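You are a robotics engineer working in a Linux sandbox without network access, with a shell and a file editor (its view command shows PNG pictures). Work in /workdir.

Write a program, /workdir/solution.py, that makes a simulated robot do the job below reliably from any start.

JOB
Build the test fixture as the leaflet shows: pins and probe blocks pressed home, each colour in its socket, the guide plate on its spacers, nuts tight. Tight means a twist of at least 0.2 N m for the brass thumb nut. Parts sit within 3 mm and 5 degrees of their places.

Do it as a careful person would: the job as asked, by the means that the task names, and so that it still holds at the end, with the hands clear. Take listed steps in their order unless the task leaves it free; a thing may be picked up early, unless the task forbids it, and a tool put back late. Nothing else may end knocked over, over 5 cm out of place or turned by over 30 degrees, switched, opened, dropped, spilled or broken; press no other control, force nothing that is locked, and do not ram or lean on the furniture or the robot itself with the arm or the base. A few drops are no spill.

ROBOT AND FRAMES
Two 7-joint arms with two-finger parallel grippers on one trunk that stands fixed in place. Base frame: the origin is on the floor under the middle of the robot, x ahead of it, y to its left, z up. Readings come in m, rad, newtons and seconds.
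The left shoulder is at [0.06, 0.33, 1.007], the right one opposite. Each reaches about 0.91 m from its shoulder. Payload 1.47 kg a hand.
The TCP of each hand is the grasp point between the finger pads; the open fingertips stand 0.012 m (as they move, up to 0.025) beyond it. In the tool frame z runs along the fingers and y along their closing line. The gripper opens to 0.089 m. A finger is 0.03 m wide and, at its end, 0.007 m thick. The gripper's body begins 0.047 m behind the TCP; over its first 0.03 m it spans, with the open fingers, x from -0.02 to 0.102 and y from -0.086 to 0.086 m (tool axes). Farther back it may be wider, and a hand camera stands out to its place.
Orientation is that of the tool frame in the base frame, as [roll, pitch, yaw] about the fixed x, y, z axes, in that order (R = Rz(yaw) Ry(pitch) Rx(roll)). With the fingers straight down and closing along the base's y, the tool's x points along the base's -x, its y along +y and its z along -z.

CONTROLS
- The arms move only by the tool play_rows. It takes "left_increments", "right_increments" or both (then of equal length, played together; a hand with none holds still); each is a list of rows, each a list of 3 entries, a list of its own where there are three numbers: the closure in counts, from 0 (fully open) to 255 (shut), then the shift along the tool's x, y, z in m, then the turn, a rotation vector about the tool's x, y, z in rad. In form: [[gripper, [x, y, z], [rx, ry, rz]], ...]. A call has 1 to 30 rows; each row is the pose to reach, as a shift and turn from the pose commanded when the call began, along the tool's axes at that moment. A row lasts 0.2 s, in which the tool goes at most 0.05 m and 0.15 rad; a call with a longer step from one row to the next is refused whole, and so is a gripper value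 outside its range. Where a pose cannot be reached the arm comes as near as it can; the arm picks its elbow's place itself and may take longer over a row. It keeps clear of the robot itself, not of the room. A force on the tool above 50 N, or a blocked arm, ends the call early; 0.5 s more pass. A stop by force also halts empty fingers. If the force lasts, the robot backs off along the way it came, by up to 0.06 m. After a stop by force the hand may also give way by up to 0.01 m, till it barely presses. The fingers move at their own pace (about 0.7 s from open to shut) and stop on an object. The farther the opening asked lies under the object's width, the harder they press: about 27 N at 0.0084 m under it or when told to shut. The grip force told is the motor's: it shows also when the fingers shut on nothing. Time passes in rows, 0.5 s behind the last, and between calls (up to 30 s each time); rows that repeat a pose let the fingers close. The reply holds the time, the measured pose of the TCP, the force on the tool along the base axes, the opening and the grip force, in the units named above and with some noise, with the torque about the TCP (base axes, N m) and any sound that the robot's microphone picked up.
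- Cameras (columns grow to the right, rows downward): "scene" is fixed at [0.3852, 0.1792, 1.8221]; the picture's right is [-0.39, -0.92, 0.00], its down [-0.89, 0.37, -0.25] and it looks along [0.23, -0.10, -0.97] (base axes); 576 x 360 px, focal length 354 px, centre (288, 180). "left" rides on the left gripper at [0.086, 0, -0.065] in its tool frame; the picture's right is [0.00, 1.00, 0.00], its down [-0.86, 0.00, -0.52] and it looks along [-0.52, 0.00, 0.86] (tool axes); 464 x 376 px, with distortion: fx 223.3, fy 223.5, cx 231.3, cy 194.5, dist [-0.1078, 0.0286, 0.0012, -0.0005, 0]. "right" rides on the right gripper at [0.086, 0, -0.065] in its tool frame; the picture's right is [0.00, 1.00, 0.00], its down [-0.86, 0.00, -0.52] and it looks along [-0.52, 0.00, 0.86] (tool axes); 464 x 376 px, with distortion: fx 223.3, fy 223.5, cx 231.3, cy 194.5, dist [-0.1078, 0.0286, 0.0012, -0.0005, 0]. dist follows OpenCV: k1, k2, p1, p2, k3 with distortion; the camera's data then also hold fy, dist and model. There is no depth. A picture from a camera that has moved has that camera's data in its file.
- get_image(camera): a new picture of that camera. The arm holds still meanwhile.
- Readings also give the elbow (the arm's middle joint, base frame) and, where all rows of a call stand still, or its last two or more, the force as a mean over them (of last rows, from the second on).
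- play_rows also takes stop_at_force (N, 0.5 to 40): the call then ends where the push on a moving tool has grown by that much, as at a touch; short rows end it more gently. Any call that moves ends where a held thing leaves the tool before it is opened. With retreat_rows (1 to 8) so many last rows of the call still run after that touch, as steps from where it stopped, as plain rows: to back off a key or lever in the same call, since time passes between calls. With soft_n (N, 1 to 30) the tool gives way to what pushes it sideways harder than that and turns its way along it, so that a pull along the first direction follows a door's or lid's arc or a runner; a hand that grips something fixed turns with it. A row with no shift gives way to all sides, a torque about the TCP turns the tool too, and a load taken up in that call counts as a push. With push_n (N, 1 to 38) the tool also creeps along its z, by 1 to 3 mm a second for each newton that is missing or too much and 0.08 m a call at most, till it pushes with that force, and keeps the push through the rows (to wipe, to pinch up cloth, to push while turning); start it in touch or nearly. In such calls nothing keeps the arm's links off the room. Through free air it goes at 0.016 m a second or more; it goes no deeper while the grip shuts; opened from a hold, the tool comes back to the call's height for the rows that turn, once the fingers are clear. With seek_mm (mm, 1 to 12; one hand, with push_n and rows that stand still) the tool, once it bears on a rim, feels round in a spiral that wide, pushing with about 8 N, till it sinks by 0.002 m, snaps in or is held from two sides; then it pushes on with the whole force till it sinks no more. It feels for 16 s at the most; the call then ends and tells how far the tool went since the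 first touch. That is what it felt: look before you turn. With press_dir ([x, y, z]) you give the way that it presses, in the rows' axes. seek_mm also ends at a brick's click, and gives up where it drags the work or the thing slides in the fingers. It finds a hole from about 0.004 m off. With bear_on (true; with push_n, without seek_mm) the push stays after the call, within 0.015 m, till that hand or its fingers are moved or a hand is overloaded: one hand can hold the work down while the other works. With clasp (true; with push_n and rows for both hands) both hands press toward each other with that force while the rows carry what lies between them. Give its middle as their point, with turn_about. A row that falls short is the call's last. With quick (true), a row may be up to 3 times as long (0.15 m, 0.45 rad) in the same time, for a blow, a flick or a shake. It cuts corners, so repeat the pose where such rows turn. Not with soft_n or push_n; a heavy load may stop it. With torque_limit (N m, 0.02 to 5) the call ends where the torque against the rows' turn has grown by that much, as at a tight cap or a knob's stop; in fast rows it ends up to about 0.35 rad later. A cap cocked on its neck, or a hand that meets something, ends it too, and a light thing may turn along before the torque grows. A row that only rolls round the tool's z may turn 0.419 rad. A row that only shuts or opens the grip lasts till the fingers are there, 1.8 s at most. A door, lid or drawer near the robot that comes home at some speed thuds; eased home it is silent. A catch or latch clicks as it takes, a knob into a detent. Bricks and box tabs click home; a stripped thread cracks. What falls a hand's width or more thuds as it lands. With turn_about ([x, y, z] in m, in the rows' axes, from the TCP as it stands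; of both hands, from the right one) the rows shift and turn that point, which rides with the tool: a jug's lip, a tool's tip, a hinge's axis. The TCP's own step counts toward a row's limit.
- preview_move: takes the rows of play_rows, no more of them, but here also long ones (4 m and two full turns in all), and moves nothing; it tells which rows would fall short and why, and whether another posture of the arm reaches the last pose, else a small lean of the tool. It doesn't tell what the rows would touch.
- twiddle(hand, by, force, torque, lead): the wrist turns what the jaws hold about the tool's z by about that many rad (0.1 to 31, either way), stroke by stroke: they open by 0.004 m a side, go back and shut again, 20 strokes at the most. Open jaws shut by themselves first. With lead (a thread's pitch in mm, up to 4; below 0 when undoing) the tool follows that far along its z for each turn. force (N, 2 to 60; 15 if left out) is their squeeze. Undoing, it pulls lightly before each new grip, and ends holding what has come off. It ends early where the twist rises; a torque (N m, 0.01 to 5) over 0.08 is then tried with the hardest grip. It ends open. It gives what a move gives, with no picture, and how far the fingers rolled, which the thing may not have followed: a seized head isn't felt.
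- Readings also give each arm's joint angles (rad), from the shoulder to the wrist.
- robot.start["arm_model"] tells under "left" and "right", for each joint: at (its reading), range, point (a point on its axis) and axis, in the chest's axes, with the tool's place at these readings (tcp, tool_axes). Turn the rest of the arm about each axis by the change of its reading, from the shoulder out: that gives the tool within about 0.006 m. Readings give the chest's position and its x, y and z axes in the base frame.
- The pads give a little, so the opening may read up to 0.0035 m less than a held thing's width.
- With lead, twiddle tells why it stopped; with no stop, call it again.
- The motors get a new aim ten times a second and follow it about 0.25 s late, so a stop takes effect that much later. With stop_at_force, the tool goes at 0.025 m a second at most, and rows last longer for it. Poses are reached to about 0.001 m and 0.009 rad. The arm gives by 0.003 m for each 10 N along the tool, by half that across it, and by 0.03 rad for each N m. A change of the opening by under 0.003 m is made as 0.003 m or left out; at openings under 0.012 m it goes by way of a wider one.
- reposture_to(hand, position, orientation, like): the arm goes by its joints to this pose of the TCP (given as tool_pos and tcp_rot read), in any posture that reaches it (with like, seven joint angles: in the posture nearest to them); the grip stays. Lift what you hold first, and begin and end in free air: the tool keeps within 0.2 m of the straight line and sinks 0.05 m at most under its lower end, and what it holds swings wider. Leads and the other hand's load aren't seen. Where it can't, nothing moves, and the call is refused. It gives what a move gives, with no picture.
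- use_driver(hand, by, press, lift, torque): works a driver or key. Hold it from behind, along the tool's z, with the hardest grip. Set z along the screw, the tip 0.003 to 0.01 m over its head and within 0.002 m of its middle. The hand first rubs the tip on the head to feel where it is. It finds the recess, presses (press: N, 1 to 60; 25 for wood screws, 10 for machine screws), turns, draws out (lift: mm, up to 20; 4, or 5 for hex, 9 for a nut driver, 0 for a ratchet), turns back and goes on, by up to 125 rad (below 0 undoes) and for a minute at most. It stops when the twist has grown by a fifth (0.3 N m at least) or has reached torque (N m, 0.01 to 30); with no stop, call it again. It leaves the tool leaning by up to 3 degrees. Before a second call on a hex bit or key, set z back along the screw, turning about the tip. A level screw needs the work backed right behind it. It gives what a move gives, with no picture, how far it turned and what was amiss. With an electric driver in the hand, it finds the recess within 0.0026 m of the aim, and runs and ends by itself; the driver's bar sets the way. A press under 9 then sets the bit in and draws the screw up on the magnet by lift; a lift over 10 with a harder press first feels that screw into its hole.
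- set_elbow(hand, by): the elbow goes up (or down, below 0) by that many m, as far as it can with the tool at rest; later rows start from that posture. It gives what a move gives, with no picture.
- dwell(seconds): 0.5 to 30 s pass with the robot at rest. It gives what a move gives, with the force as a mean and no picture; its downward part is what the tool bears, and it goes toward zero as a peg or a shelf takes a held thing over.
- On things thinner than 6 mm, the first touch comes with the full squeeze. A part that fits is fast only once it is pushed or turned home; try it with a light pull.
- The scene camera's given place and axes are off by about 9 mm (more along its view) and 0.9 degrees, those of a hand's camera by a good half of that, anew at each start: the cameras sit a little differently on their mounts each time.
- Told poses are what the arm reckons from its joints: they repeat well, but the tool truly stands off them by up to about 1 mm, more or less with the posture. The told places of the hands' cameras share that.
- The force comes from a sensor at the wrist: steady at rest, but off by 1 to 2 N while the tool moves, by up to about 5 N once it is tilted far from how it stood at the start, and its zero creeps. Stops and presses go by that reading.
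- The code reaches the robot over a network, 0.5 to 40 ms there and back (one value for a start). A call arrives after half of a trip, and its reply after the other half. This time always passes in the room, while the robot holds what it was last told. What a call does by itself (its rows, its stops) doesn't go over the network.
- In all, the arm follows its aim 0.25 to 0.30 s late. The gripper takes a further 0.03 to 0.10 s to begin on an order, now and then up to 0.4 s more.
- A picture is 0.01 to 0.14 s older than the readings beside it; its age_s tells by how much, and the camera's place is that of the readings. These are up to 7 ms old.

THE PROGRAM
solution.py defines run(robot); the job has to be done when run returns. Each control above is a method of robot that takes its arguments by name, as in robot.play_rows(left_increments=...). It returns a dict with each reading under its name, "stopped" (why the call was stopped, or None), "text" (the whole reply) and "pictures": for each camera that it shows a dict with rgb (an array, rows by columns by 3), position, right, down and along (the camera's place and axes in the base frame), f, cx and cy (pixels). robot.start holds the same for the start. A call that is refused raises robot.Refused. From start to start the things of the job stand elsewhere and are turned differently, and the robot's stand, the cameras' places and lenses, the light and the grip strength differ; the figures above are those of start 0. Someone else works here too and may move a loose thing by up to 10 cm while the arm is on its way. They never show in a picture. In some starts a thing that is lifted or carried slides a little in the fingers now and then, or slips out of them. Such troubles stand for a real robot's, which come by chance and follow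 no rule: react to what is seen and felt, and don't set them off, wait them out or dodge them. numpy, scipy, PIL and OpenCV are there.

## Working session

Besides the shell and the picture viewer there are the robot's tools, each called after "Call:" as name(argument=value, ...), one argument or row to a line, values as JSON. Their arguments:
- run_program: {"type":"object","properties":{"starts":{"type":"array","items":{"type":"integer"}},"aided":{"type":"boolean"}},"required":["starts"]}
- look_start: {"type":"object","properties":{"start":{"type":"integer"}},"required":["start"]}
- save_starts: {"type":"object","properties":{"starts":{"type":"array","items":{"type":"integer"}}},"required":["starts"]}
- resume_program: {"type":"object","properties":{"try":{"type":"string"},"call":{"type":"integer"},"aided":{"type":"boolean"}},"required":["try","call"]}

Start 0 reads:
t: 0.0
left_tool_pos: [0.3364, 0.2008, 1.1245]
left_tcp_rot: [3.142, 0.0, -3.141]
left_contact_force: [0.0, 0.0, 0.0]
left_wrist_torque: [0.0, 0.0, 0.0]
left_opening: 0.0888
left_finger_force: 0.0
left_joint angles: [1.33, -0.716, -0.548, 2.08, -0.353, 1.691, -2.286]
left_elbow: [0.049, 0.491, 1.2569]
right_tool_pos: [0.3885, -0.0518, 1.1025]
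right_tcp_rot: [3.142, 0.002, -3.142]
right_contact_force: [0.0, 0.0, 0.0]
right_wrist_torque: [0.0, 0.0, 0.0]
right_opening: 0.0888
right_finger_force: 0.0
right_joint angles: [0.588, -0.159, 0.105, 1.824, 0.016, 1.475, -2.452]
right_elbow: [0.061, -0.3219, 1.3049]
chest position: [-0.0001, 0.0, 1.007]
chest axes: [[1.0, 0.0, 0.0], [0.0, 1.0, 0.0], [0.0, 0.0, 1.0]]
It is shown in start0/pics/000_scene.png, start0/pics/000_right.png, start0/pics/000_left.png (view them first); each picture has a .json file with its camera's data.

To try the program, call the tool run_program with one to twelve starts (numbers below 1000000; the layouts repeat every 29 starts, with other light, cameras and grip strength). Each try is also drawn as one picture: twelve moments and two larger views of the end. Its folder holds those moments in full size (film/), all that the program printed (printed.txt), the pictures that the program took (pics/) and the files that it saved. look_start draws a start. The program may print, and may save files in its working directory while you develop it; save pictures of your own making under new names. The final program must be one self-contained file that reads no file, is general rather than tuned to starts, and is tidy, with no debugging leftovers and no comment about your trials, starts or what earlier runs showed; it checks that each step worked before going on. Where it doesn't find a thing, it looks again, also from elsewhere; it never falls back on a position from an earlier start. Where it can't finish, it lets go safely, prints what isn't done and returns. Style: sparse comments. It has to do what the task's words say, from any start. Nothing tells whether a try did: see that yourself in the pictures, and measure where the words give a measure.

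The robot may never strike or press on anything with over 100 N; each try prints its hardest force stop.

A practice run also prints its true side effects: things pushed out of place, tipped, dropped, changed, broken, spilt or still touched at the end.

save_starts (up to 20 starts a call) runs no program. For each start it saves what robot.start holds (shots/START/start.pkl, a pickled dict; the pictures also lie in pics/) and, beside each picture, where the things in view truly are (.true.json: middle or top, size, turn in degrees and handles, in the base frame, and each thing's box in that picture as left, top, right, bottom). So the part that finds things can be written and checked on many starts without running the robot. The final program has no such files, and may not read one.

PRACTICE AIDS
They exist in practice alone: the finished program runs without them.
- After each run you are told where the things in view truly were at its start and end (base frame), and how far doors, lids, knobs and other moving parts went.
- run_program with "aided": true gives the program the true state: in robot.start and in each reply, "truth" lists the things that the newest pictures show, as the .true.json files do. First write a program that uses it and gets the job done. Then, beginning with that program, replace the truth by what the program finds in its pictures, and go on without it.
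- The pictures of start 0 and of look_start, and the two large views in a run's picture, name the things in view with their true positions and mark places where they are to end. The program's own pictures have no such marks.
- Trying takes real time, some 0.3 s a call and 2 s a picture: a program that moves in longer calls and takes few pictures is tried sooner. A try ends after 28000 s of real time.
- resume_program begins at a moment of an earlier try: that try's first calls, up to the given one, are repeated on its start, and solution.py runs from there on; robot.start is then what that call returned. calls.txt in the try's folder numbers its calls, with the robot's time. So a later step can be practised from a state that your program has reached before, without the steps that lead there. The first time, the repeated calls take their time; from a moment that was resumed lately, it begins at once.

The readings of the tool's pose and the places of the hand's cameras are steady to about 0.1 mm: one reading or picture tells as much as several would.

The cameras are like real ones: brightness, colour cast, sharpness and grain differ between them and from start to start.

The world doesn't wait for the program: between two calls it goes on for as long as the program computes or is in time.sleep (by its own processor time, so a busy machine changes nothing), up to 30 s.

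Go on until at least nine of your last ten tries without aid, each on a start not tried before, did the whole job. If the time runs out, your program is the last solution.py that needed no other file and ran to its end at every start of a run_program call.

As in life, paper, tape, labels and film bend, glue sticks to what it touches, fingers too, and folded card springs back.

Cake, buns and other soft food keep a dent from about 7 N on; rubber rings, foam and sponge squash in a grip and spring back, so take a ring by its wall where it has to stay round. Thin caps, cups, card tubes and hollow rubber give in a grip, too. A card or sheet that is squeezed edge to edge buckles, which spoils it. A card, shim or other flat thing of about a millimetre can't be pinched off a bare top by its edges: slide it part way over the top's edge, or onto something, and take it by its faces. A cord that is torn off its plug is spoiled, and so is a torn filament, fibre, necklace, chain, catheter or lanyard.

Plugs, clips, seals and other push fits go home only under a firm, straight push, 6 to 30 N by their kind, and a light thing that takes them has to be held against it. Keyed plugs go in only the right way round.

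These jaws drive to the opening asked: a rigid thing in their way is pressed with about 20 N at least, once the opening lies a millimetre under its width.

```bash
cd /workdir; ls -laR . | head -60; cat start0/pics/*.json; nproc; python3 -c "import cv2, numpy, scipy; print(cv2.__version__, numpy.__version__, scipy.__version__)"
```

```text
.:
total 16
drwxr-xr-x  4 agent agent 4096 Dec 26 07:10 .
drwxr-xr-x 22 root  root  4096 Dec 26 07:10 ..
drwxr-xr-x  2 agent agent 4096 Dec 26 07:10 pics
drwxr-xr-x  3 agent agent 4096 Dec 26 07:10 start0

./pics:
total 8
drwxr-xr-x 2 agent agent 4096 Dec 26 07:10 .
drwxr-xr-x 4 agent agent 4096 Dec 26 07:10 ..

./start0:
total 12
drwxr-xr-x 3 agent agent 4096 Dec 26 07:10 .
drwxr-xr-x 4 agent agent 4096 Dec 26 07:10 ..
drwxr-xr-x 2 agent agent 4096 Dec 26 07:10 pics

./start0/pics:
total 804
drwxr-xr-x 2 agent agent   4096 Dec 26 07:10 .
drwxr-xr-x 3 agent agent   4096 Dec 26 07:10 ..
-rw-r--r-- 1 agent agent    275 Jan  1  1970 000_left.json
-rw-r--r-- 1 agent agent 247040 Jan  1  1970 000_left.png
-rw-r--r-- 1 agent agent    274 Jan  1  1970 000_right.json
-rw-r--r-- 1 agent agent 237594 Jan  1  1970 000_right.png
-rw-r--r-- 1 agent agent    199 Jan  1  1970 000_scene.json
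-rw-r--r-- 1 agent agent 308573 Jan  1  1970 000_scene.png
{"position": [0.2496, 0.2008, 1.1888], "right": [0.0004, 1.0, -0.0015], "down": [0.8557, 0.0005, 0.5175], "along": [0.5175, -0.0014, -0.8557], "f": 223.3, "cx": 231.3, "cy": 194.5, "fy": 223.5, "dist": [-0.1078, 0.0286, 0.0012, -0.0005, 0], "model": "radial", "age_s": 0.037}{"position": [0.3013, -0.0524, 1.1679], "right": [-0.0005, 1.0, -0.002], "down": [0.8554, 0.0015, 0.518], "along": [0.518, -0.0015, -0.8554], "f": 223.3, "cx": 231.3, "cy": 194.5, "fy": 223.5, "dist": [-0.1078, 0.0286, 0.0012, -0.0005, 0], "model": "radial", "age_s": 0.025}{"position": [0.3852, 0.1792, 1.8221], "right": [-0.3861, -0.9225, 0.0], "down": [-0.8924, 0.3735, -0.2533], "along": [0.2337, -0.0978, -0.9674], "f": 354.4, "cx": 288.0, "cy": 180.0, "age_s": 0.095}2
4.12.0 2.3.5 1.16.1
```

View /workdir/start0/pics/000_scene.png

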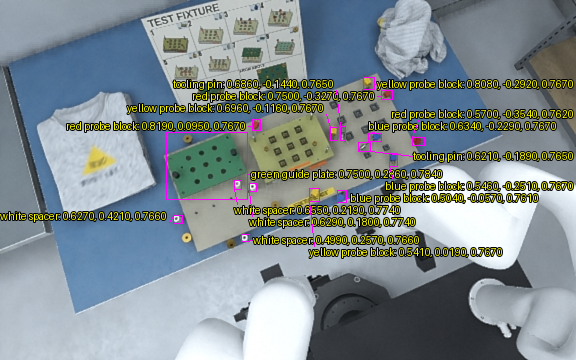

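View /workdir/start0/pics/000_right.png

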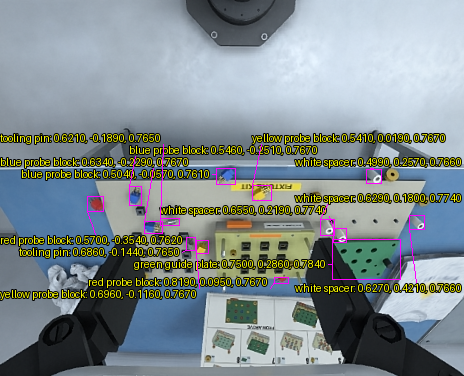

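View /workdir/start0/pics/000_left.png

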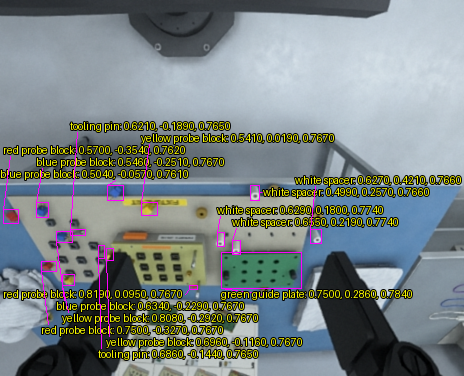

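Call:
save_starts(
  starts=[0,1,2,3,4,5,6,7,8,9,10,11,12,13,14,15,16,17,18,19],
)

```text
shots/0: start.pkl, pics/000_scene.true.json, pics/000_right.true.json, pics/000_left.true.json
shots/1: start.pkl, pics/000_scene.true.json, pics/000_right.true.json, pics/000_left.true.json
shots/2: start.pkl, pics/000_scene.true.json, pics/000_right.true.json, pics/000_left.true.json
shots/3: start.pkl, pics/000_scene.true.json, pics/000_right.true.json, pics/000_left.true.json
shots/4: start.pkl, pics/000_scene.true.json, pics/000_right.true.json, pics/000_left.true.json
shots/5: start.pkl, pics/000_scene.true.json, pics/000_right.true.json, pics/000_left.true.json
shots/6: start.pkl, pics/000_scene.true.json, pics/000_right.true.json, pics/000_left.true.json
shots/7: start.pkl, pics/000_scene.true.json, pics/000_right.true.json, pics/000_left.true.json
shots/8: start.pkl, pics/000_scene.true.json, pics/000_right.true.json, pics/000_left.true.json
shots/9: start.pkl, pics/000_scene.true.json, pics/000_right.true.json, pics/000_left.true.json
shots/10: start.pkl, pics/000_scene.true.json, pics/000_right.true.json, pics/000_left.true.json
shots/11: start.pkl, pics/000_scene.true.json, pics/000_right.true.json, pics/000_left.true.json
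shots/12: start.pkl, pics/000_scene.true.json, pics/000_right.true.json, pics/000_left.true.json
shots/13: start.pkl, pics/000_scene.true.json, pics/000_right.true.json, pics/000_left.true.json
shots/14: start.pkl, pics/000_scene.true.json, pics/000_right.true.json, pics/000_left.true.json
shots/15: start.pkl, pics/000_scene.true.json, pics/000_right.true.json, pics/000_left.true.json
shots/16: start.pkl, pics/000_scene.true.json, pics/000_right.true.json, pics/000_left.true.json
shots/17: start.pkl, pics/000_scene.true.json, pics/000_right.true.json, pics/000_left.true.json
shots/18: start.pkl, pics/000_scene.true.json, pics/000_right.true.json, pics/000_left.true.json
shots/19: start.pkl, pics/000_scene.true.json, pics/000_right.true.json, pics/000_left.true.json
```

```bash
cd /workdir; ls -la shots/0 shots/0/pics; cat shots/0/pics/000_scene.true.json; echo; python3 -c "
import pickle
d=pickle.load(open('shots/0/start.pkl','rb'))
for k,v in d.items():
    if k!='pictures': print(k, v)
print(d['pictures'].keys()); print({k:(v if k!='rgb' else v.shape) for k,v in d['pictures']['left'].items()})
"
```

```text
shots/0:
total 1648
drwxr-xr-x  3 agent agent    4096 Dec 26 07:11 .
drwxr-xr-x 22 agent agent    4096 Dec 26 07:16 ..
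drwxr-xr-x  2 agent agent    4096 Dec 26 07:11 pics
-rw-r--r--  1 agent agent 1673747 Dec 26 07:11 start.pkl

shots/0/pics:
total 752
drwxr-xr-x 2 agent agent   4096 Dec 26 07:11 .
drwxr-xr-x 3 agent agent   4096 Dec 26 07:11 ..
-rw-r--r-- 1 agent agent    275 Jan  1  1970 000_left.json
-rw-r--r-- 1 agent agent 223315 Jan  1  1970 000_left.png
-rw-r--r-- 1 agent agent   2847 Jan  1  1970 000_left.true.json
-rw-r--r-- 1 agent agent    274 Jan  1  1970 000_right.json
-rw-r--r-- 1 agent agent 217997 Jan  1  1970 000_right.png
-rw-r--r-- 1 agent agent   2802 Jan  1  1970 000_right.true.json
-rw-r--r-- 1 agent agent    199 Jan  1  1970 000_scene.json
-rw-r--r-- 1 agent agent 287898 Jan  1  1970 000_scene.png
-rw-r--r-- 1 agent agent   2857 Jan  1  1970 000_scene.true.json
{"time_s": 0.0, "things": [{"name": "green guide plate", "centre": [0.75, 0.286, 0.784], "size": [0.21, 0.14, 0.029], "yaw": -90.0, "tilt": 0, "foot_top_z": [0.77, 0.799], "box": [166, 132, 247, 199]}, {"name": "white spacer", "centre": [0.655, 0.219, 0.774], "size": [0.017, 0.017, 0.032], "yaw": -85.0, "tilt": 0, "foot_top_z": [0.758, 0.79], "box": [234, 180, 241, 189]}, {"name": "white spacer", "centre": [0.629, 0.18, 0.774], "size": [0.017, 0.017, 0.032], "yaw": -101.0, "tilt": 0, "foot_top_z": [0.758, 0.79], "box": [249, 183, 256, 191]}, {"name": "white spacer", "centre": [0.499, 0.257, 0.766], "size": [0.017, 0.017, 0.032], "yaw": 84.0, "tilt": 0, "foot_top_z": [0.75, 0.782], "box": [241, 234, 249, 241]}, {"name": "white spacer", "centre": [0.627, 0.421, 0.766], "size": [0.017, 0.017, 0.032], "yaw": -10.0, "tilt": 0, "foot_top_z": [0.75, 0.782], "box": [173, 215, 182, 223]}, {"name": "blue probe block", "centre": [0.504, -0.057, 0.761], "size": [0.018, 0.018, 0.039], "yaw": 130.0, "tilt": 80, "foot_top_z":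 [0.749, 0.773], "box": [337, 190, 346, 202]}, {"name": "red probe block", "centre": [0.819, 0.095, 0.767], "size": [0.018, 0.018, 0.039], "yaw": 129.0, "tilt": 90, "foot_top_z": [0.758, 0.776], "box": [252, 119, 260, 130]}, {"name": "blue probe block", "centre": [0.634, -0.229, 0.767], "size": [0.018, 0.018, 0.039], "yaw": -102.0, "tilt": 90, "foot_top_z": [0.758, 0.776], "box": [368, 133, 381, 141]}, {"name": "yellow probe block", "centre": [0.808, -0.292, 0.767], "size": [0.018, 0.018, 0.039], "yaw": 15.0, "tilt": 90, "foot_top_z": [0.758, 0.776], "box": [363, 77, 374, 89]}, {"name": "blue probe block", "centre": [0.546, -0.251, 0.767], "size": [0.018, 0.018, 0.039], "yaw": -20.0, "tilt": 90, "foot_top_z": [0.758, 0.776], "box": [389, 153, 397, 166]}, {"name": "red probe block", "centre": [0.75, -0.327, 0.767], "size": [0.018, 0.018, 0.039], "yaw": -80.0, "tilt": 90, "foot_top_z": [0.758, 0.776], "box": [381, 90, 392, 99]}, {"name": "red probe block", "centre": [0.57, -0.354, 0.762], "size": [0.018, 0.018, 0.039], "yaw": -75.0, "tilt": 109, "foot_top_z": [0.745, 0.779], "box": [412, 137, 424, 145]}, {"name": "yellow probe block", "centre": [0.541, 0.019, 0.767], "size": [0.018, 0.018, 0.039], "yaw": -54.0, "tilt": 90, "foot_top_z": [0.758, 0.776], "box": [309, 188, 319, 201]}, {"name": "yellow probe block", "centre": [0.696, -0.116, 0.767], "size": [0.018, 0.018, 0.039], "yaw": -29.0, "tilt": 90, "foot_top_z": [0.758, 0.776], "box": [330, 127, 337, 140]}, {"name": "tooling pin", "centre": [0.686, -0.144, 0.765], "size": [0.014, 0.014, 0.046], "yaw": 68.0, "tilt": 90, "foot_top_z": [0.755, 0.775], "box": [340, 126, 345, 140]}, {"name": "tooling pin", "centre": [0.621, -0.189, 0.765], "size": [0.014, 0.014, 0.046], "yaw": 13.0, "tilt": 90, "foot_top_z": [0.757, 0.773],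 "box": [358, 142, 370, 151]}]}
stopped None
text t: 0.0
left_tool_pos: [0.3364, 0.2008, 1.1245]
left_tcp_rot: [3.142, 0.0, -3.141]
left_contact_force: [0.0, 0.0, 0.0]
left_wrist_torque: [0.0, 0.0, 0.0]
left_opening: 0.0888
left_finger_force: 0.0
left_joint angles: [1.33, -0.716, -0.548, 2.08, -0.353, 1.691, -2.286]
left_elbow: [0.049, 0.491, 1.2569]
right_tool_pos: [0.3885, -0.0518, 1.1025]
right_tcp_rot: [3.142, 0.002, -3.142]
right_contact_force: [0.0, 0.0, 0.0]
right_wrist_torque: [0.0, 0.0, 0.0]
right_opening: 0.0888
right_finger_force: 0.0
right_joint angles: [0.588, -0.159, 0.105, 1.824, 0.016, 1.475, -2.452]
right_elbow: [0.061, -0.3219, 1.3049]
chest position: [-0.0001, 0.0, 1.007]
chest axes: [[1.0, 0.0, 0.0], [0.0, 1.0, 0.0], [0.0, 0.0, 1.0]]
t 0.0
left_tool_pos [0.3364, 0.2008, 1.1245]
left_tcp_rot [3.142, 0.0, -3.141]
left_contact_force [0.0, 0.0, 0.0]
left_wrist_torque [0.0, 0.0, 0.0]
left_opening 0.0888
left_finger_force 0.0
left_joint angles [1.33, -0.716, -0.548, 2.08, -0.353, 1.691, -2.286]
left_elbow [0.049, 0.491, 1.2569]
right_tool_pos [0.3885, -0.0518, 1.1025]
right_tcp_rot [3.142, 0.002, -3.142]
right_contact_force [0.0, 0.0, 0.0]
right_wrist_torque [0.0, 0.0, 0.0]
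right_opening 0.0888
right_finger_force 0.0
right_joint angles [0.588, -0.159, 0.105, 1.824, 0.016, 1.475, -2.452]
right_elbow [0.061, -0.3219, 1.3049]
chest position [-0.0001, 0.0, 1.007]
chest axes [[1.0, 0.0, 0.0], [0.0, 1.0, 0.0], [0.0, 0.0, 1.0]]
arm_model {'left': {'at': [1.33064, -0.71628, -0.54751, 2.08113, -0.35221, 1.69192, -2.28725], 'range': [[-3.05433, 3.05433], [-2.02458, 2.05949], [-3.05433, 3.05433], [-0.05236, 3.15905], [-3.05433, 3.05433], [-1.65806, 3.10669], [-3.05433, 3.05433]], 'point': [[0.06, 0.33, 0.0], [0.06, 0.33, 0.0], [0.0142, 0.5169, 0.221], [0.0488, 0.4905, 0.2504], [0.2862, 0.258, 0.364], [0.2862, 0.258, 0.364], [0.3361, 0.2007, 0.267]], 'axis': [[0.0, 0.0, -1.0], [0.9713, 0.2379, 0.0], [0.1562, -0.6378, -0.7542], [0.7359, 0.5845, -0.3418], [-0.6512, 0.7493, -0.1207], [0.7547, 0.656, 0.0006], [-0.0004, -0.0005, 1.0]], 'slides': [False, False, False, False, False, False, False], 'tcp': [0.3362, 0.2008, 0.1172], 'tool_axes': [[-1.0, 0.0009, -0.0004], [0.0009, 1.0, 0.0005], [0.0004, 0.0005, -1.0]]}, 'right': {'at': [0.58783, -0.1583, 0.10385, 1.82335, 0.01518, 1.4748, -2.45254], 'range': [[-3.05433, 3.05433], [-2.02458, 2.05949], [-3.05433, 3.05433], [-0.05236, 3.15905], [-3.05433, 3.05433], [-1.65806, 3.10669], [-3.05433, 3.05433]], 'point': [[0.06, -0.33, 0.0], [0.06, -0.33, 0.0], [0.0216, -0.3556, 0.2893], [0.0615, -0.3225, 0.2976], [0.3296, -0.1001, 0.3422], [0.3296, -0.1001, 0.3422], [0.3884, -0.0518, 0.2453]], 'axis': [[0.0, 0.0, 1.0], [-0.5545, 0.8322, 0.0], [-0.1312, -0.0874, 0.9875], [-0.6367, 0.7709, -0.0163], [0.7685, 0.6327, -0.0949], [-0.6357, 0.7719, -0.0012], [0.0015, -0.0003, -1.0]], 'slides': [False, False, False, False, False, False, False], 'tcp': [0.3886, -0.0519, 0.0955], 'tool_axes': [[-1.0, 0.0002, -0.0015], [0.0002, 1.0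, -0.0003], [0.0015, -0.0003, -1.0]]}}
dict_keys(['scene', 'right', 'left'])
{'position': array([0.2496, 0.2008, 1.1888]), 'right': array([ 4.0e-04,  1.0e+00, -1.5e-03]), 'down': array([8.557e-01, 5.000e-04, 5.175e-01]), 'along': array([ 0.5175, -0.0014, -0.8557]), 'f': 223.3, 'cx': 231.3, 'cy': 194.5, 'fy': 223.5, 'dist': array([-0.1078,  0.0286,  0.0012, -0.0005,  0.    ]), 'model': 'radial', 'age_s': 0.037, 'rgb': (376, 464, 3)}
```

Call:
save_starts(
  starts=[20,21,22,23,24,25,26,27,28],
)

```text
shots/20: start.pkl, pics/000_scene.true.json, pics/000_right.true.json, pics/000_left.true.json
shots/21: start.pkl, pics/000_scene.true.json, pics/000_right.true.json, pics/000_left.true.json
shots/22: start.pkl, pics/000_scene.true.json, pics/000_right.true.json, pics/000_left.true.json
shots/23: start.pkl, pics/000_scene.true.json, pics/000_right.true.json, pics/000_left.true.json
shots/24: start.pkl, pics/000_scene.true.json, pics/000_right.true.json, pics/000_left.true.json
shots/25: start.pkl, pics/000_scene.true.json, pics/000_right.true.json, pics/000_left.true.json
shots/26: start.pkl, pics/000_scene.true.json, pics/000_right.true.json, pics/000_left.true.json
shots/27: start.pkl, pics/000_scene.true.json, pics/000_right.true.json, pics/000_left.true.json
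shots/28: start.pkl, pics/000_scene.true.json, pics/000_right.true.json, pics/000_left.true.json
```

```bash
cd /workdir; mkdir -p v; cat > up.py <<'E'
import sys, cv2
# up.py src dst scale [x0 y0 x1 y1]
im=cv2.imread(sys.argv[1]); s=float(sys.argv[3])
if len(sys.argv)>4:
    x0,y0,x1,y1=map(int,sys.argv[4:8]); im=im[y0:y1,x0:x1]
cv2.imwrite(sys.argv[2], cv2.resize(im,None,fx=s,fy=s,interpolation=cv2.INTER_CUBIC))
E
python3 up.py shots/0/pics/000_scene.png v/a.png 4 120 0 460 270; python3 up.py shots/0/pics/000_right.png v/b.png 4 60 150 440 376
```

```text
(no output)
```

View /workdir/v/a.png

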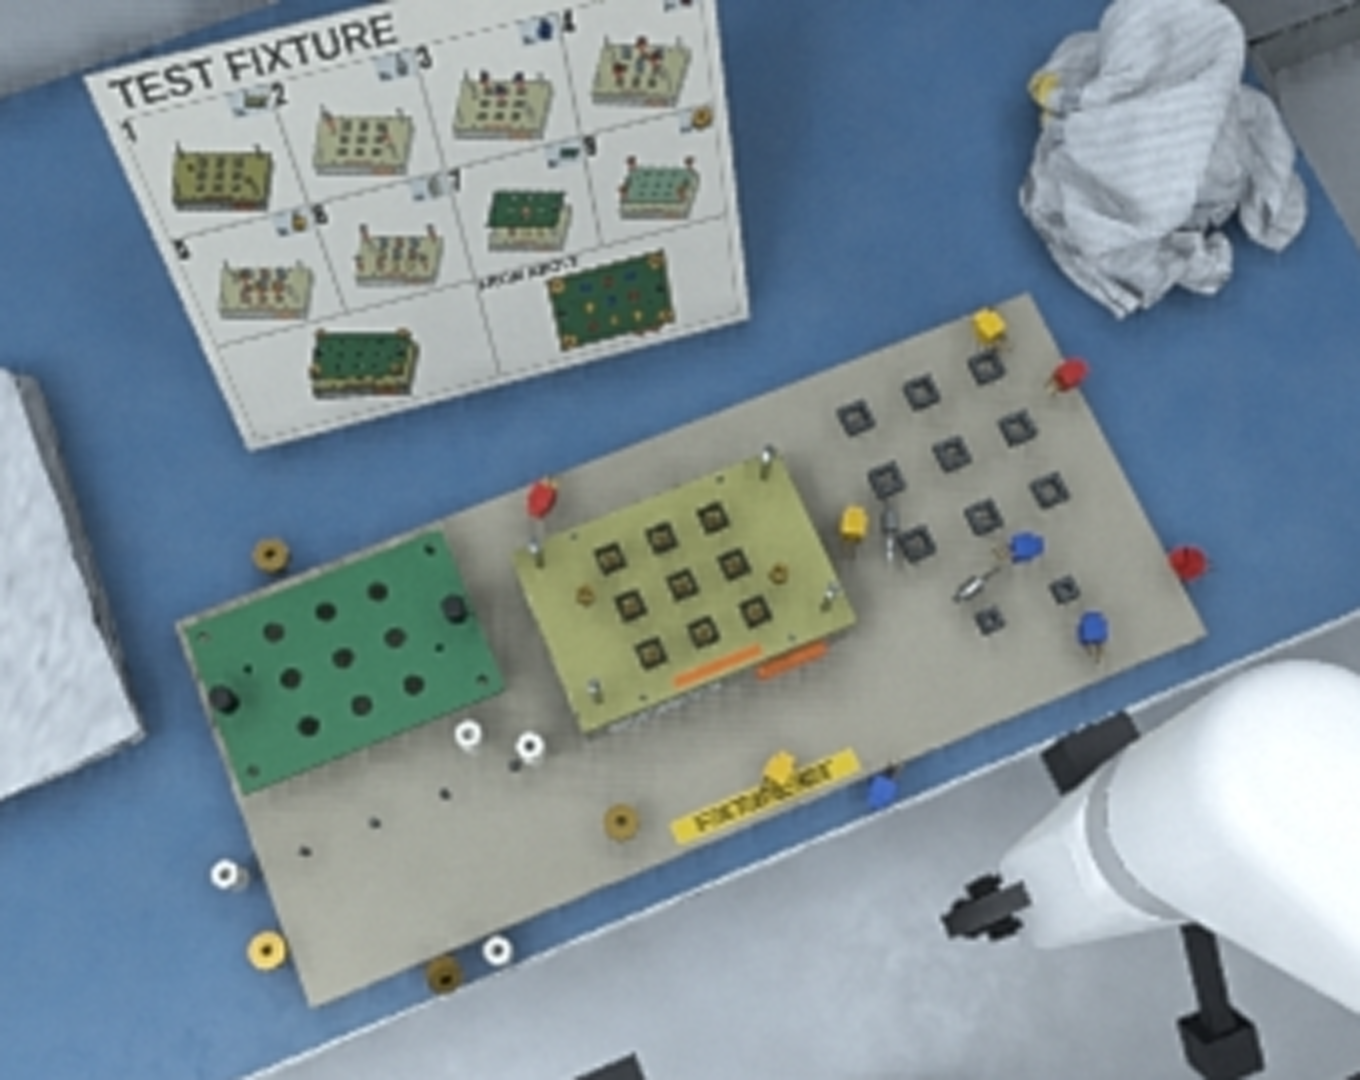

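View /workdir/v/b.png

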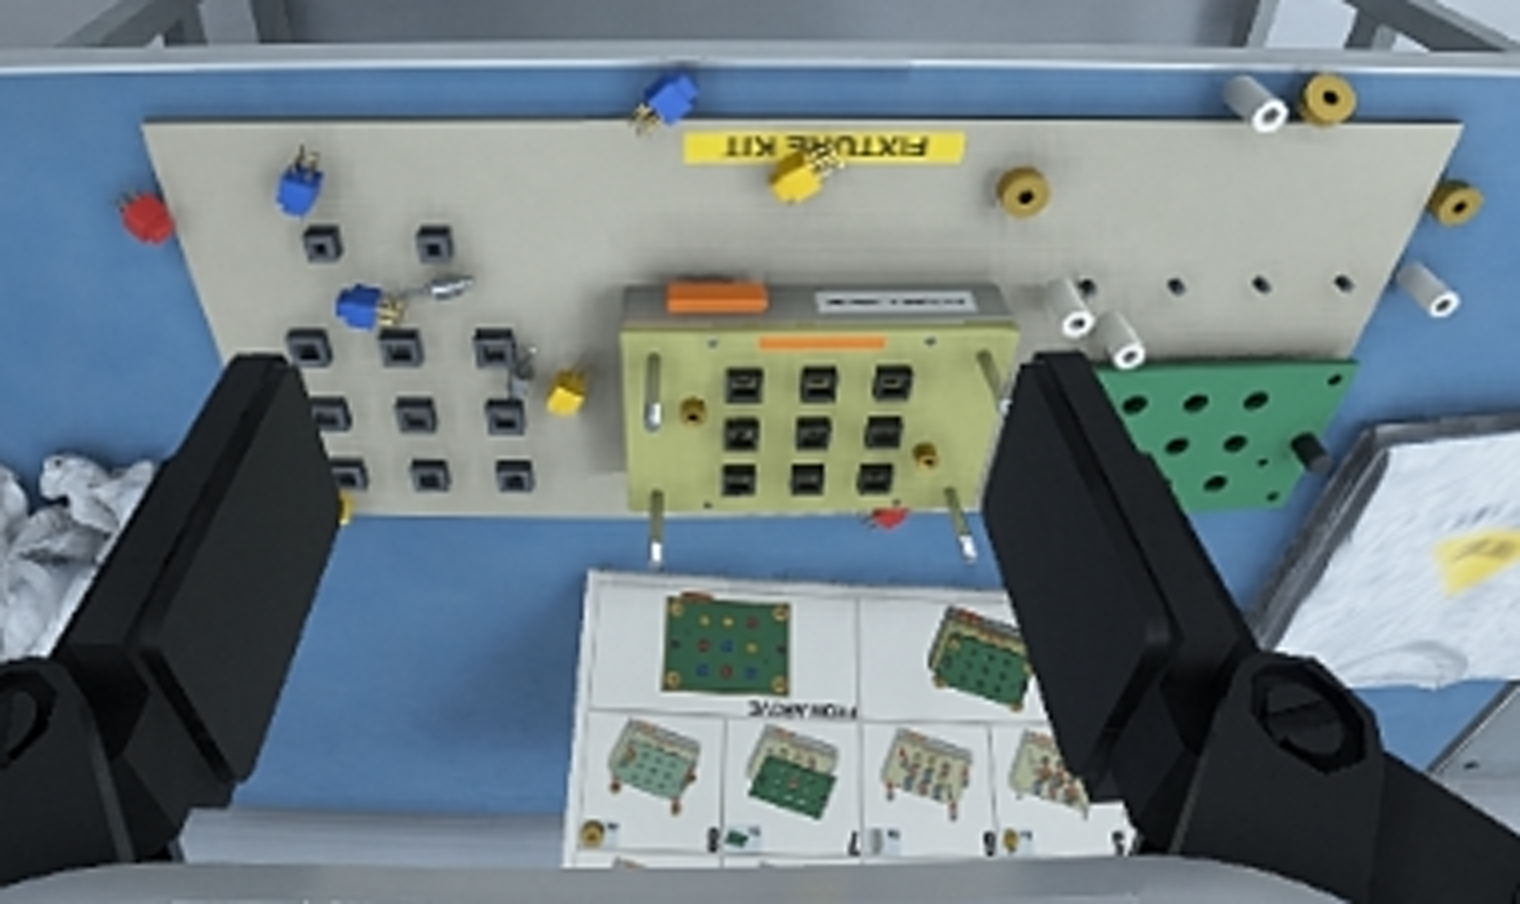

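```bash
cd /workdir; python3 - <<'E'
import cv2, numpy as np
for g in range(5):
    ims=[]
    for s in range(g*6,min(g*6+6,29)):
        im=cv2.imread(f'shots/{s}/pics/000_scene.png'); im=cv2.resize(im,None,fx=1.5,fy=1.5,interpolation=cv2.INTER_CUBIC)
        cv2.putText(im,str(s),(10,30),0,1,(0,0,255),2); ims.append(im)
    while len(ims)<6: ims.append(ims[0]*0)
    cv2.imwrite(f'v/m{g}.png',np.vstack([np.hstack(ims[i:i+2]) for i in (0,2,4)]))
E
```

```text
(no output)
```

View /workdir/v/m0.png

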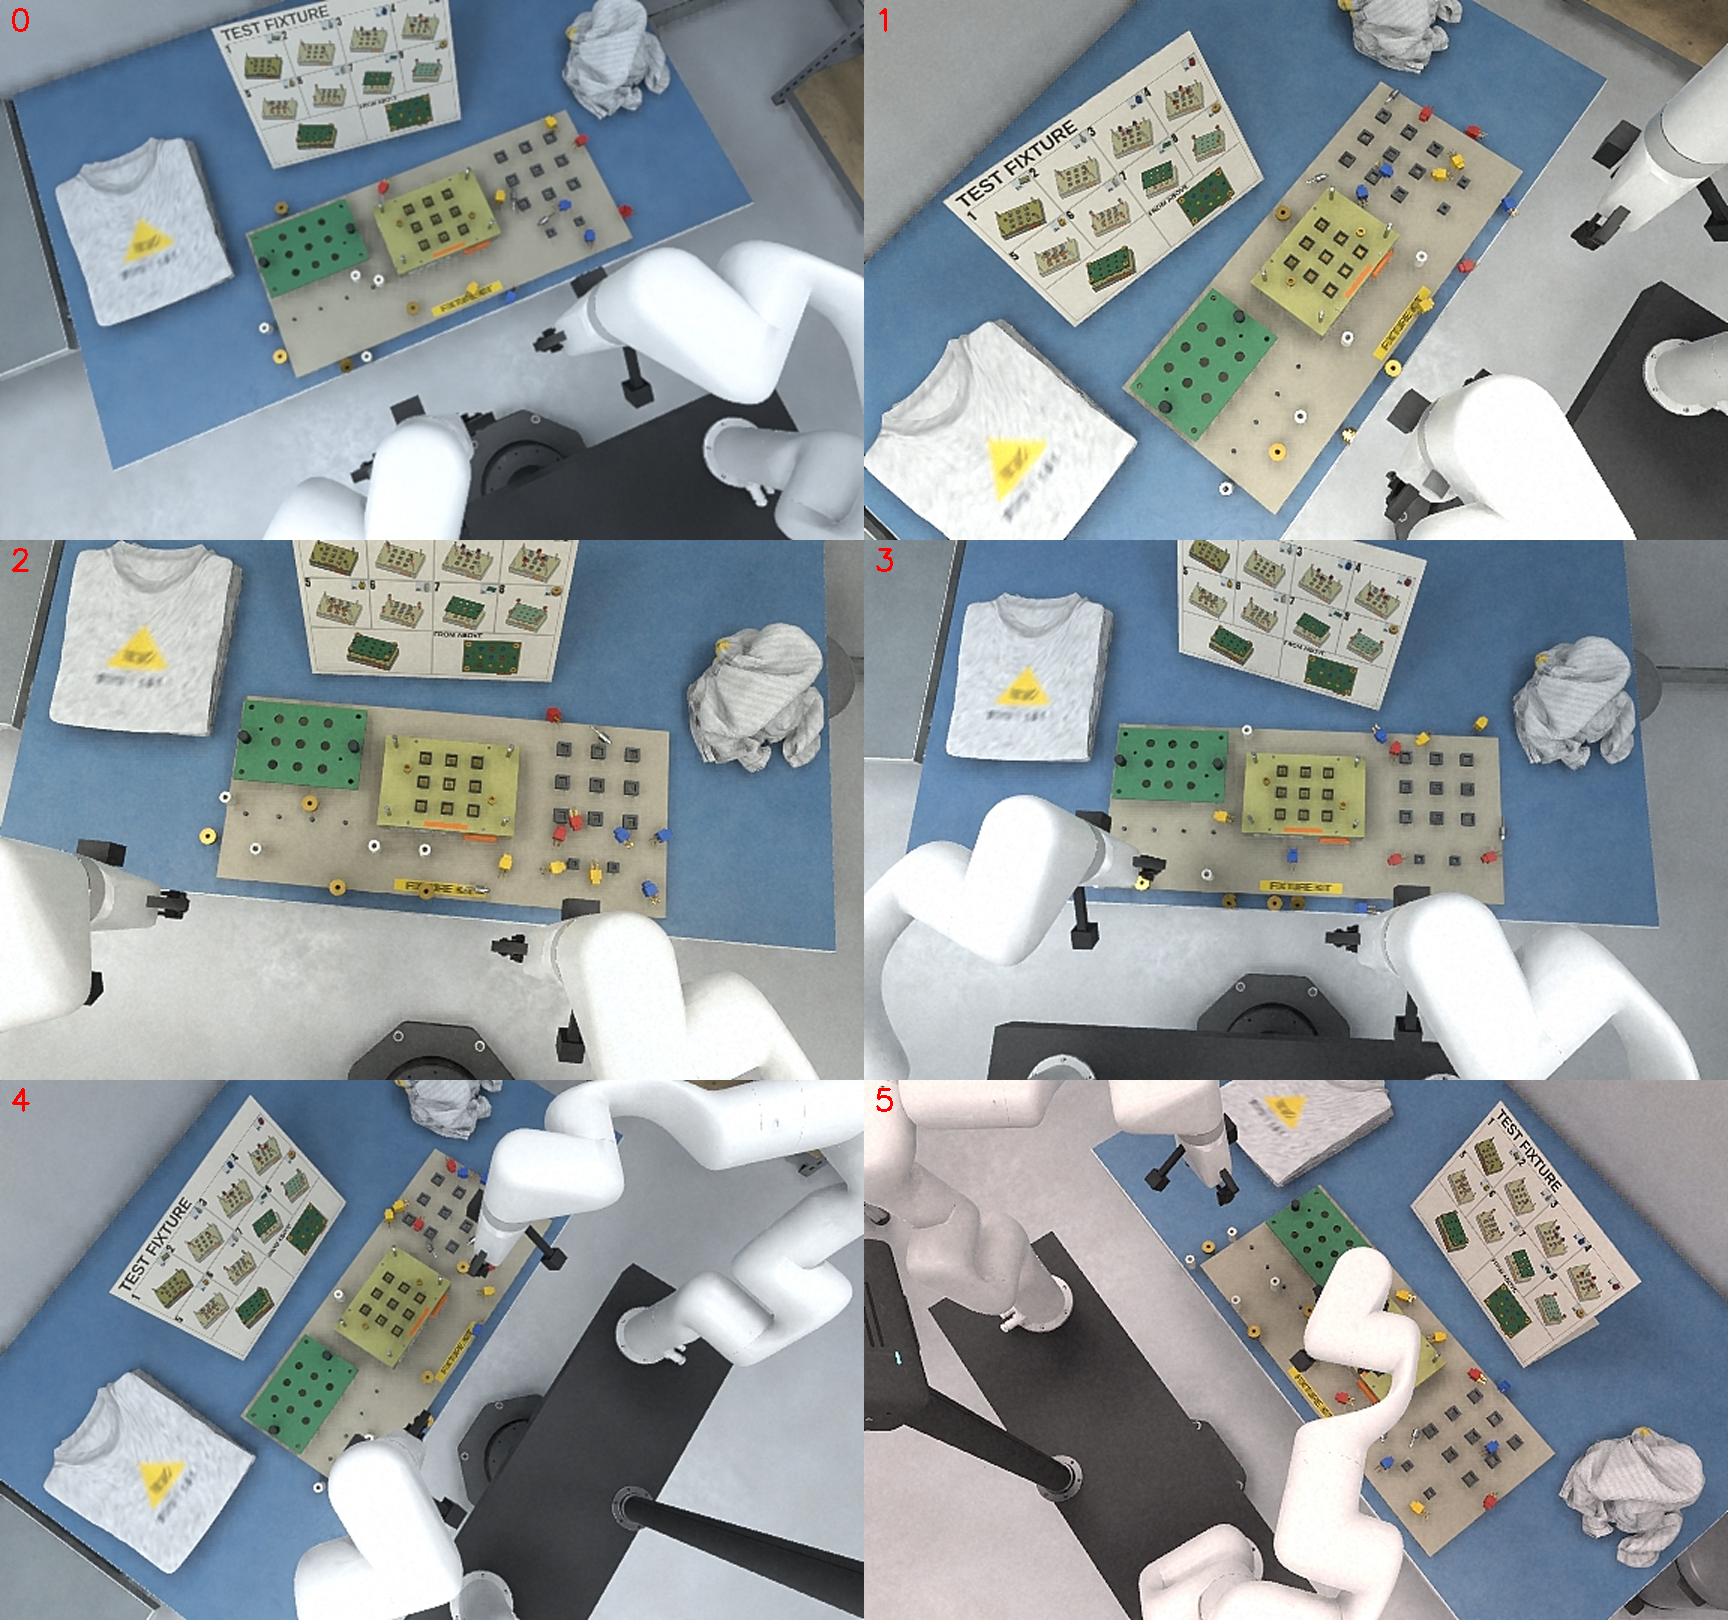

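View /workdir/v/m1.png

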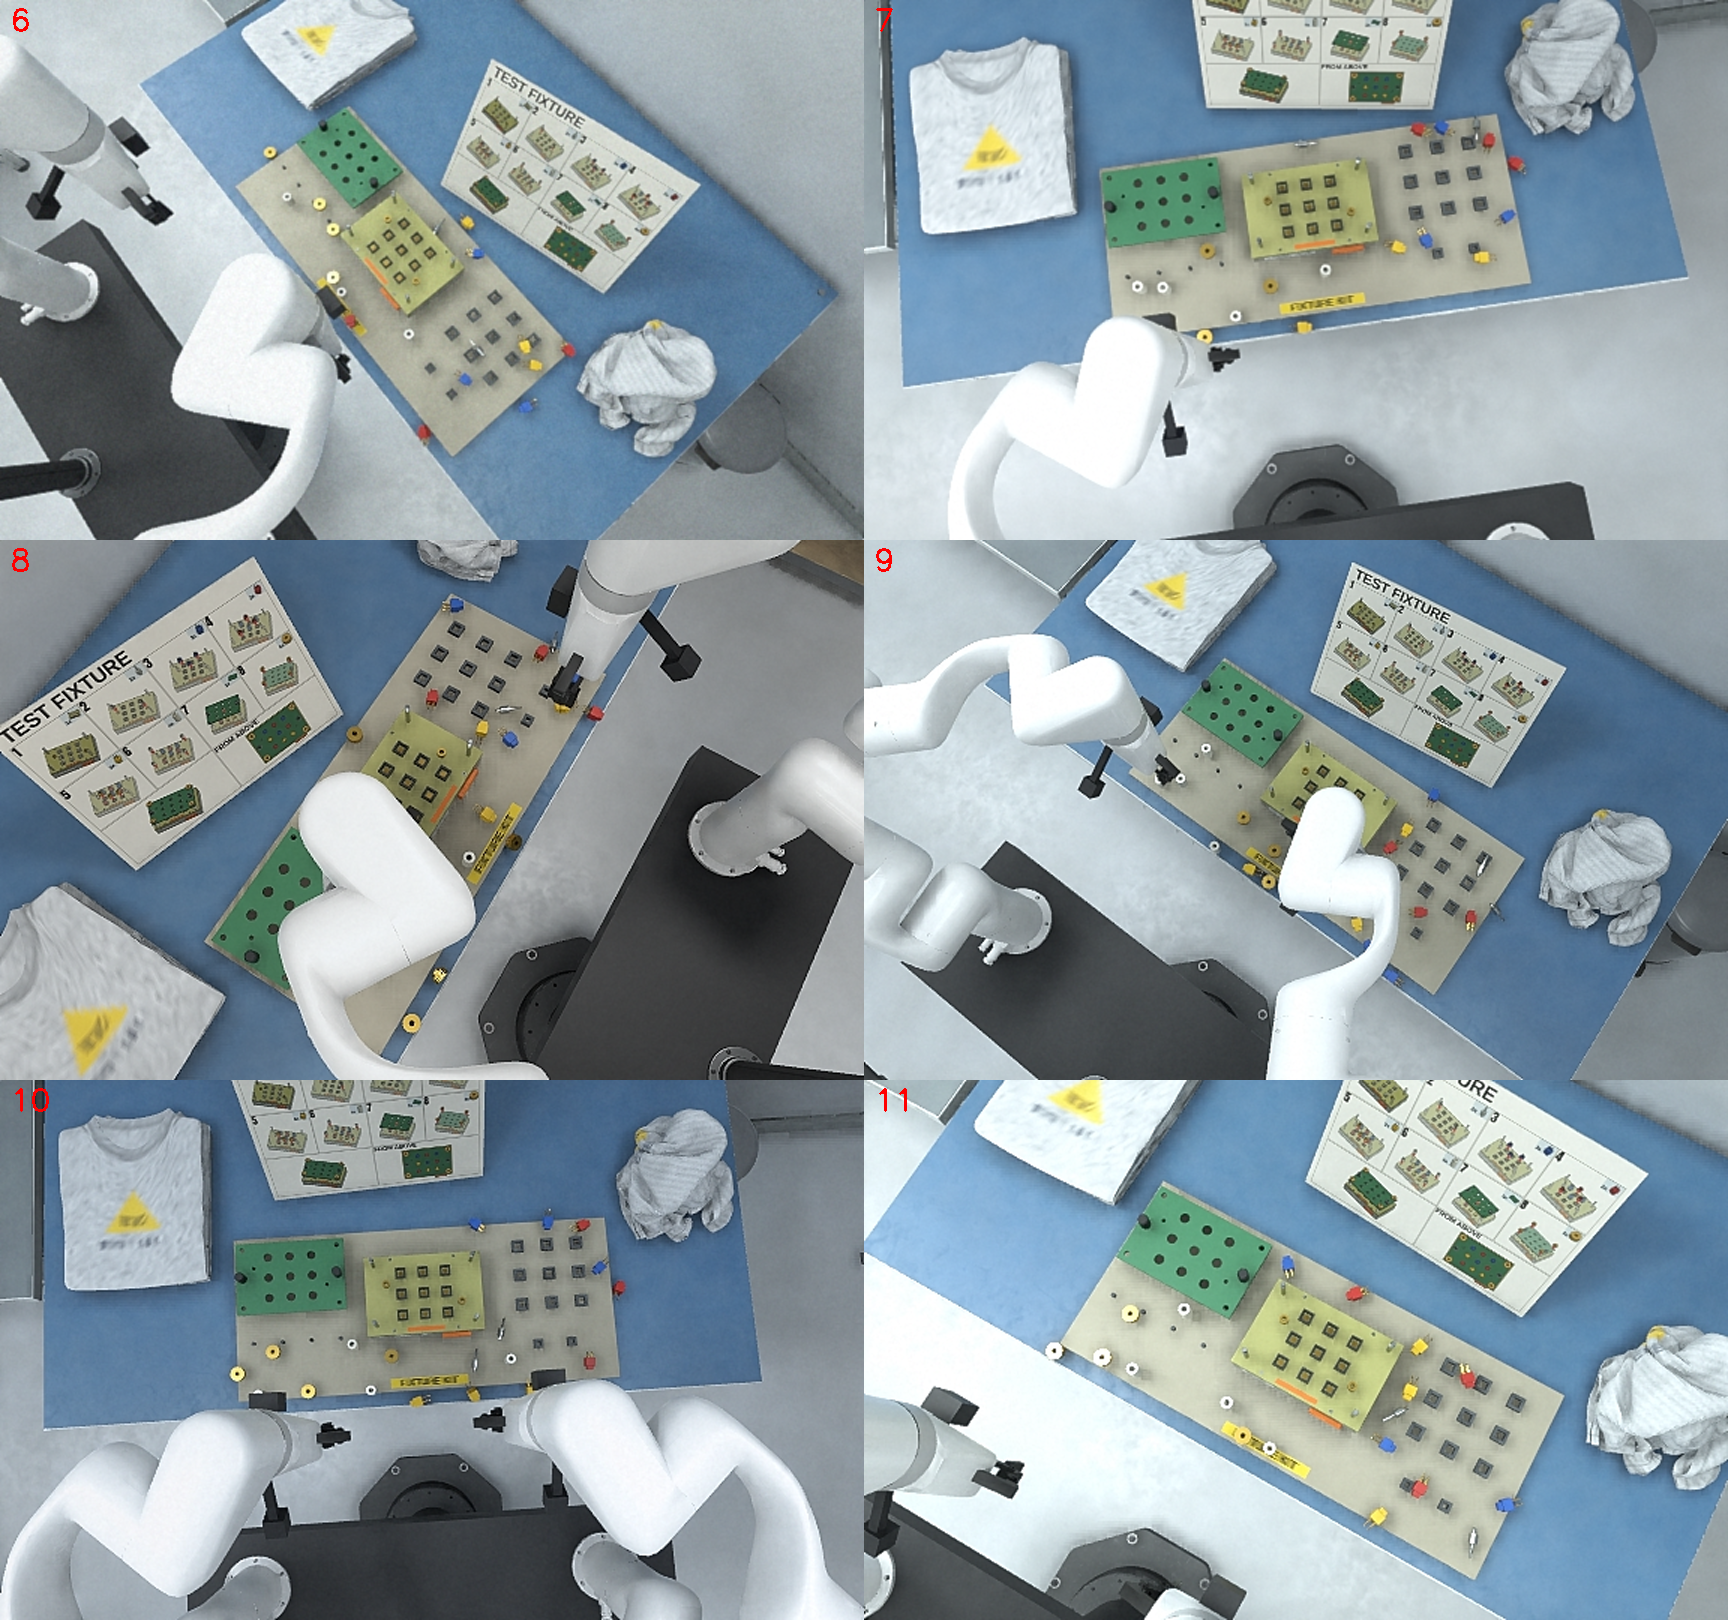

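```bash
cd /workdir; python3 - <<'E'
import json,pickle, numpy as np
for s in range(29):
    th={}
    for c in ('scene','left','right'):
        for t in json.load(open(f'shots/{s}/pics/000_{c}.true.json'))['things']:
            th[(t['name'],tuple(t['centre']))]=t
    d=pickle.load(open(f'shots/{s}/start.pkl','rb'))
    pl=[t for t in th.values() if 'plate' in t['name']]
    names={}
    for t in th.values(): names[t['name']]=names.get(t['name'],0)+1
    print(s, 'plate',[(t['centre'],t['yaw']) for t in pl], 'chest',d['chest position'][2], 'n',sum(names.values()), [k for k in names if not any(w in k for w in ('probe','pin','spacer','plate'))])
    print('    tilts', [(t['name'][0],t['tilt'],t['foot_top_z'][0]) for t in th.values() if 'plate' not in t['name'] and t['tilt'] not in ((90,) if 'spacer' not in t['name'] else (0,))])
E
```

```text
0 plate [([0.75, 0.286, 0.784], -90.0)] chest 1.007 n 16 []
    tilts [('b', 80, 0.749), ('r', 109, 0.745)]
1 plate [([0.7, 0.136, 0.784], -90.0)] chest 1.007 n 16 []
    tilts [('b', 105, 0.746)]
2 plate [([0.75, 0.286, 0.784], -90.0)] chest 1.0071 n 16 []
    tilts [('r', 59, 0.746)]
3 plate [([0.65, 0.186, 0.784], -90.0)] chest 1.0071 n 16 []
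    tilts [('b', 76, 0.748)]
4 plate [([0.6, 0.186, 0.784], -90.0)] chest 1.007 n 16 []
    tilts []
5 plate [([0.6, 0.086, 0.784], -90.0)] chest 1.0072 n 16 []
    tilts [('b', 50, 0.747)]
6 plate [([0.7, 0.186, 0.784], -90.0)] chest 1.007 n 16 []
    tilts []
7 plate [([0.75, 0.186, 0.784], -90.0)] chest 1.0069 n 16 []
    tilts []
8 plate [([0.6, 0.136, 0.784], -90.0)] chest 1.007 n 16 []
    tilts [('r', 80, 0.749)]
9 plate [([0.65, 0.236, 0.784], -90.0)] chest 1.007 n 16 []
    tilts [('t', 113, 0.744), ('t', 74, 0.755)]
10 plate [([0.65, 0.236, 0.784], -90.0)] chest 1.007 n 16 []
    tilts [('r', 82, 0.749), ('y', 79, 0.749), ('y', 64, 0.747)]
11 plate [([0.75, 0.136, 0.784], -90.0)] chest 1.007 n 16 []
    tilts []
12 plate [([0.7, 0.186, 0.784], -90.0)] chest 1.0071 n 16 []
    tilts [('y', 68, 0.747)]
13 plate [([0.6, 0.186, 0.784], -90.0)] chest 1.007 n 16 []
    tilts []
14 plate [([0.65, 0.136, 0.784], -90.0)] chest 1.0069 n 16 []
    tilts [('t', 83, 0.749)]
15 plate [([0.75, 0.286, 0.784], -90.0)] chest 1.0069 n 16 []
    tilts [('b', 105, 0.746)]
16 plate [([0.7, 0.186, 0.784], -90.0)] chest 1.0069 n 16 []
    tilts [('w', 90, 0.75), ('b', 79, 0.749)]
17 plate [([0.6, 0.286, 0.784], -90.0)] chest 1.0069 n 16 []
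    tilts [('w', 90, 0.75), ('t', 84, 0.749), ('t', 112, 0.745)]
18 plate [([0.7, 0.236, 0.784], -90.0)] chest 1.0069 n 16 []
    tilts [('r', 0, 0.75)]
19 plate [([0.6, 0.236, 0.784], -90.0)] chest 1.007 n 16 []
    tilts [('w', 90, 0.746), ('w', 90, 0.746), ('b', 103, 0.746)]
20 plate [([0.75, 0.236, 0.784], -90.0)] chest 1.007 n 16 []
    tilts []
21 plate [([0.7, 0.286, 0.784], -90.0)] chest 1.0069 n 16 []
    tilts []
22 plate [([0.65, 0.136, 0.784], -90.0)] chest 1.0069 n 16 []
    tilts [('r', 109, 0.745)]
23 plate [([0.7, 0.236, 0.784], -90.0)] chest 1.0071 n 16 []
    tilts [('b', 112, 0.746), ('y', 82, 0.749)]
24 plate [([0.7, 0.136, 0.784], -90.0)] chest 1.0071 n 16 []
    tilts []
25 plate [([0.75, 0.136, 0.784], -90.0)] chest 1.0071 n 16 []
    tilts [('w', 90, 0.746), ('b', 77, 0.748), ('r', 59, 0.746), ('y', 59, 0.747), ('y', 79, 0.749), ('t', 78, 0.756)]
26 plate [([0.7, 0.236, 0.784], -90.0)] chest 1.0069 n 16 []
    tilts [('b', 79, 0.749), ('y', 61, 0.747), ('t', 102, 0.744)]
27 plate [([0.75, 0.136, 0.784], -90.0)] chest 1.007 n 16 []
    tilts [('y', 78, 0.748), ('b', 57, 0.747), ('r', 57, 0.746)]
28 plate [([0.7, 0.086, 0.784], -90.0)] chest 1.007 n 16 []
    tilts [('y', 82, 0.749)]
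```

```bash
cd /workdir; python3 - <<'E'
import json,pickle, numpy as np
d=pickle.load(open('shots/0/start.pkl','rb'))
c=d['pictures']['scene']
def bp(u,v,z):
    r=c['along']+c['right']*(u-c['cx'])/c['f']+c['down']*(v-c['cy'])/c['f']
    return c['position']+r*(z-c['position'][2])/r[2]
for n,(x,y,z) in dict(plate=(342,658,.775),f1=(517,552,.79),f2=(783,455,.79),f3=(857,625,.79),f4=(585,730,.79),s1=(540,562,.79),s2=(765,475,.79),s3=(823,607,.79),s4=(598,697,.79),c=(682,584,.80),c1=(610,558,.8),c2=(714,518,.8),c3=(756,611,.8),b1=(585,596,.8),b2=(779,574,.8),k1=(176,624,.758),k2=(1030,292,.758),k3=(1207,633,.758),k4=(311,1006,.758),l1=(252,449,.75),l2=(748,320,.75)).items():
    print(n,bp(x/4+120-.375,y/4-.375,z).round(3))
E
```

```text
plate [0.784 0.29  0.775]
f1 [0.807 0.134 0.79 ]
f2 [ 0.802 -0.089  0.79 ]
f3 [ 0.651 -0.084  0.79 ]
f4 [0.654 0.139 0.79 ]
s1 [0.792 0.121 0.79 ]
s2 [ 0.792 -0.069  0.79 ]
s3 [ 0.674 -0.066  0.79 ]
s4 [0.674 0.12  0.79 ]
c [0.73  0.028 0.8  ]
c1 [0.771 0.071 0.8  ]
c2 [ 0.77  -0.016  0.8  ]
c3 [ 0.688 -0.016  0.8  ]
b1 [0.749 0.1   0.8  ]
b2 [ 0.709 -0.044  0.8  ]
k1 [0.868 0.404 0.758]
k2 [ 0.871 -0.35   0.758]
k3 [ 0.546 -0.344  0.758]
k4 [0.545 0.402 0.758]
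l1 [0.992 0.301 0.75 ]
l2 [ 0.943 -0.123  0.75 ]
```

Call:
look_start(
  start=19,
)

```text
t: 0.0
left_tool_pos: [0.441, 0.1402, 1.0205]
left_tcp_rot: [-3.141, 0.0, 3.142]
left_contact_force: [0.0, 0.0, 0.0]
left_wrist_torque: [0.0, 0.0, 0.0]
left_opening: 0.0888
left_finger_force: 0.0
left_joint angles: [1.34, -0.258, -0.792, 2.072, -0.192, 1.26, -2.519]
left_elbow: [0.0872, 0.3771, 1.3]
right_tool_pos: [0.4008, -0.2309, 1.0651]
right_tcp_rot: [3.141, 0.0, 3.141]
right_contact_force: [0.0, 0.0, 0.0]
right_wrist_torque: [0.0, 0.0, 0.0]
right_opening: 0.0888
right_finger_force: 0.1
right_joint angles: [1.335, -0.656, -0.763, 2.143, -0.436, 1.511, -2.426]
right_elbow: [0.0611, -0.4829, 1.262]
chest position: [-0.0002, 0.0, 1.007]
chest axes: [[1.0, 0.0, 0.0], [0.0, 1.0, 0.0], [0.0, 0.0, 1.0]]
pictures: runs/003_start19/pics/000_scene.png, runs/003_start19/pics/000_right.png, runs/003_start19/pics/000_left.png
```

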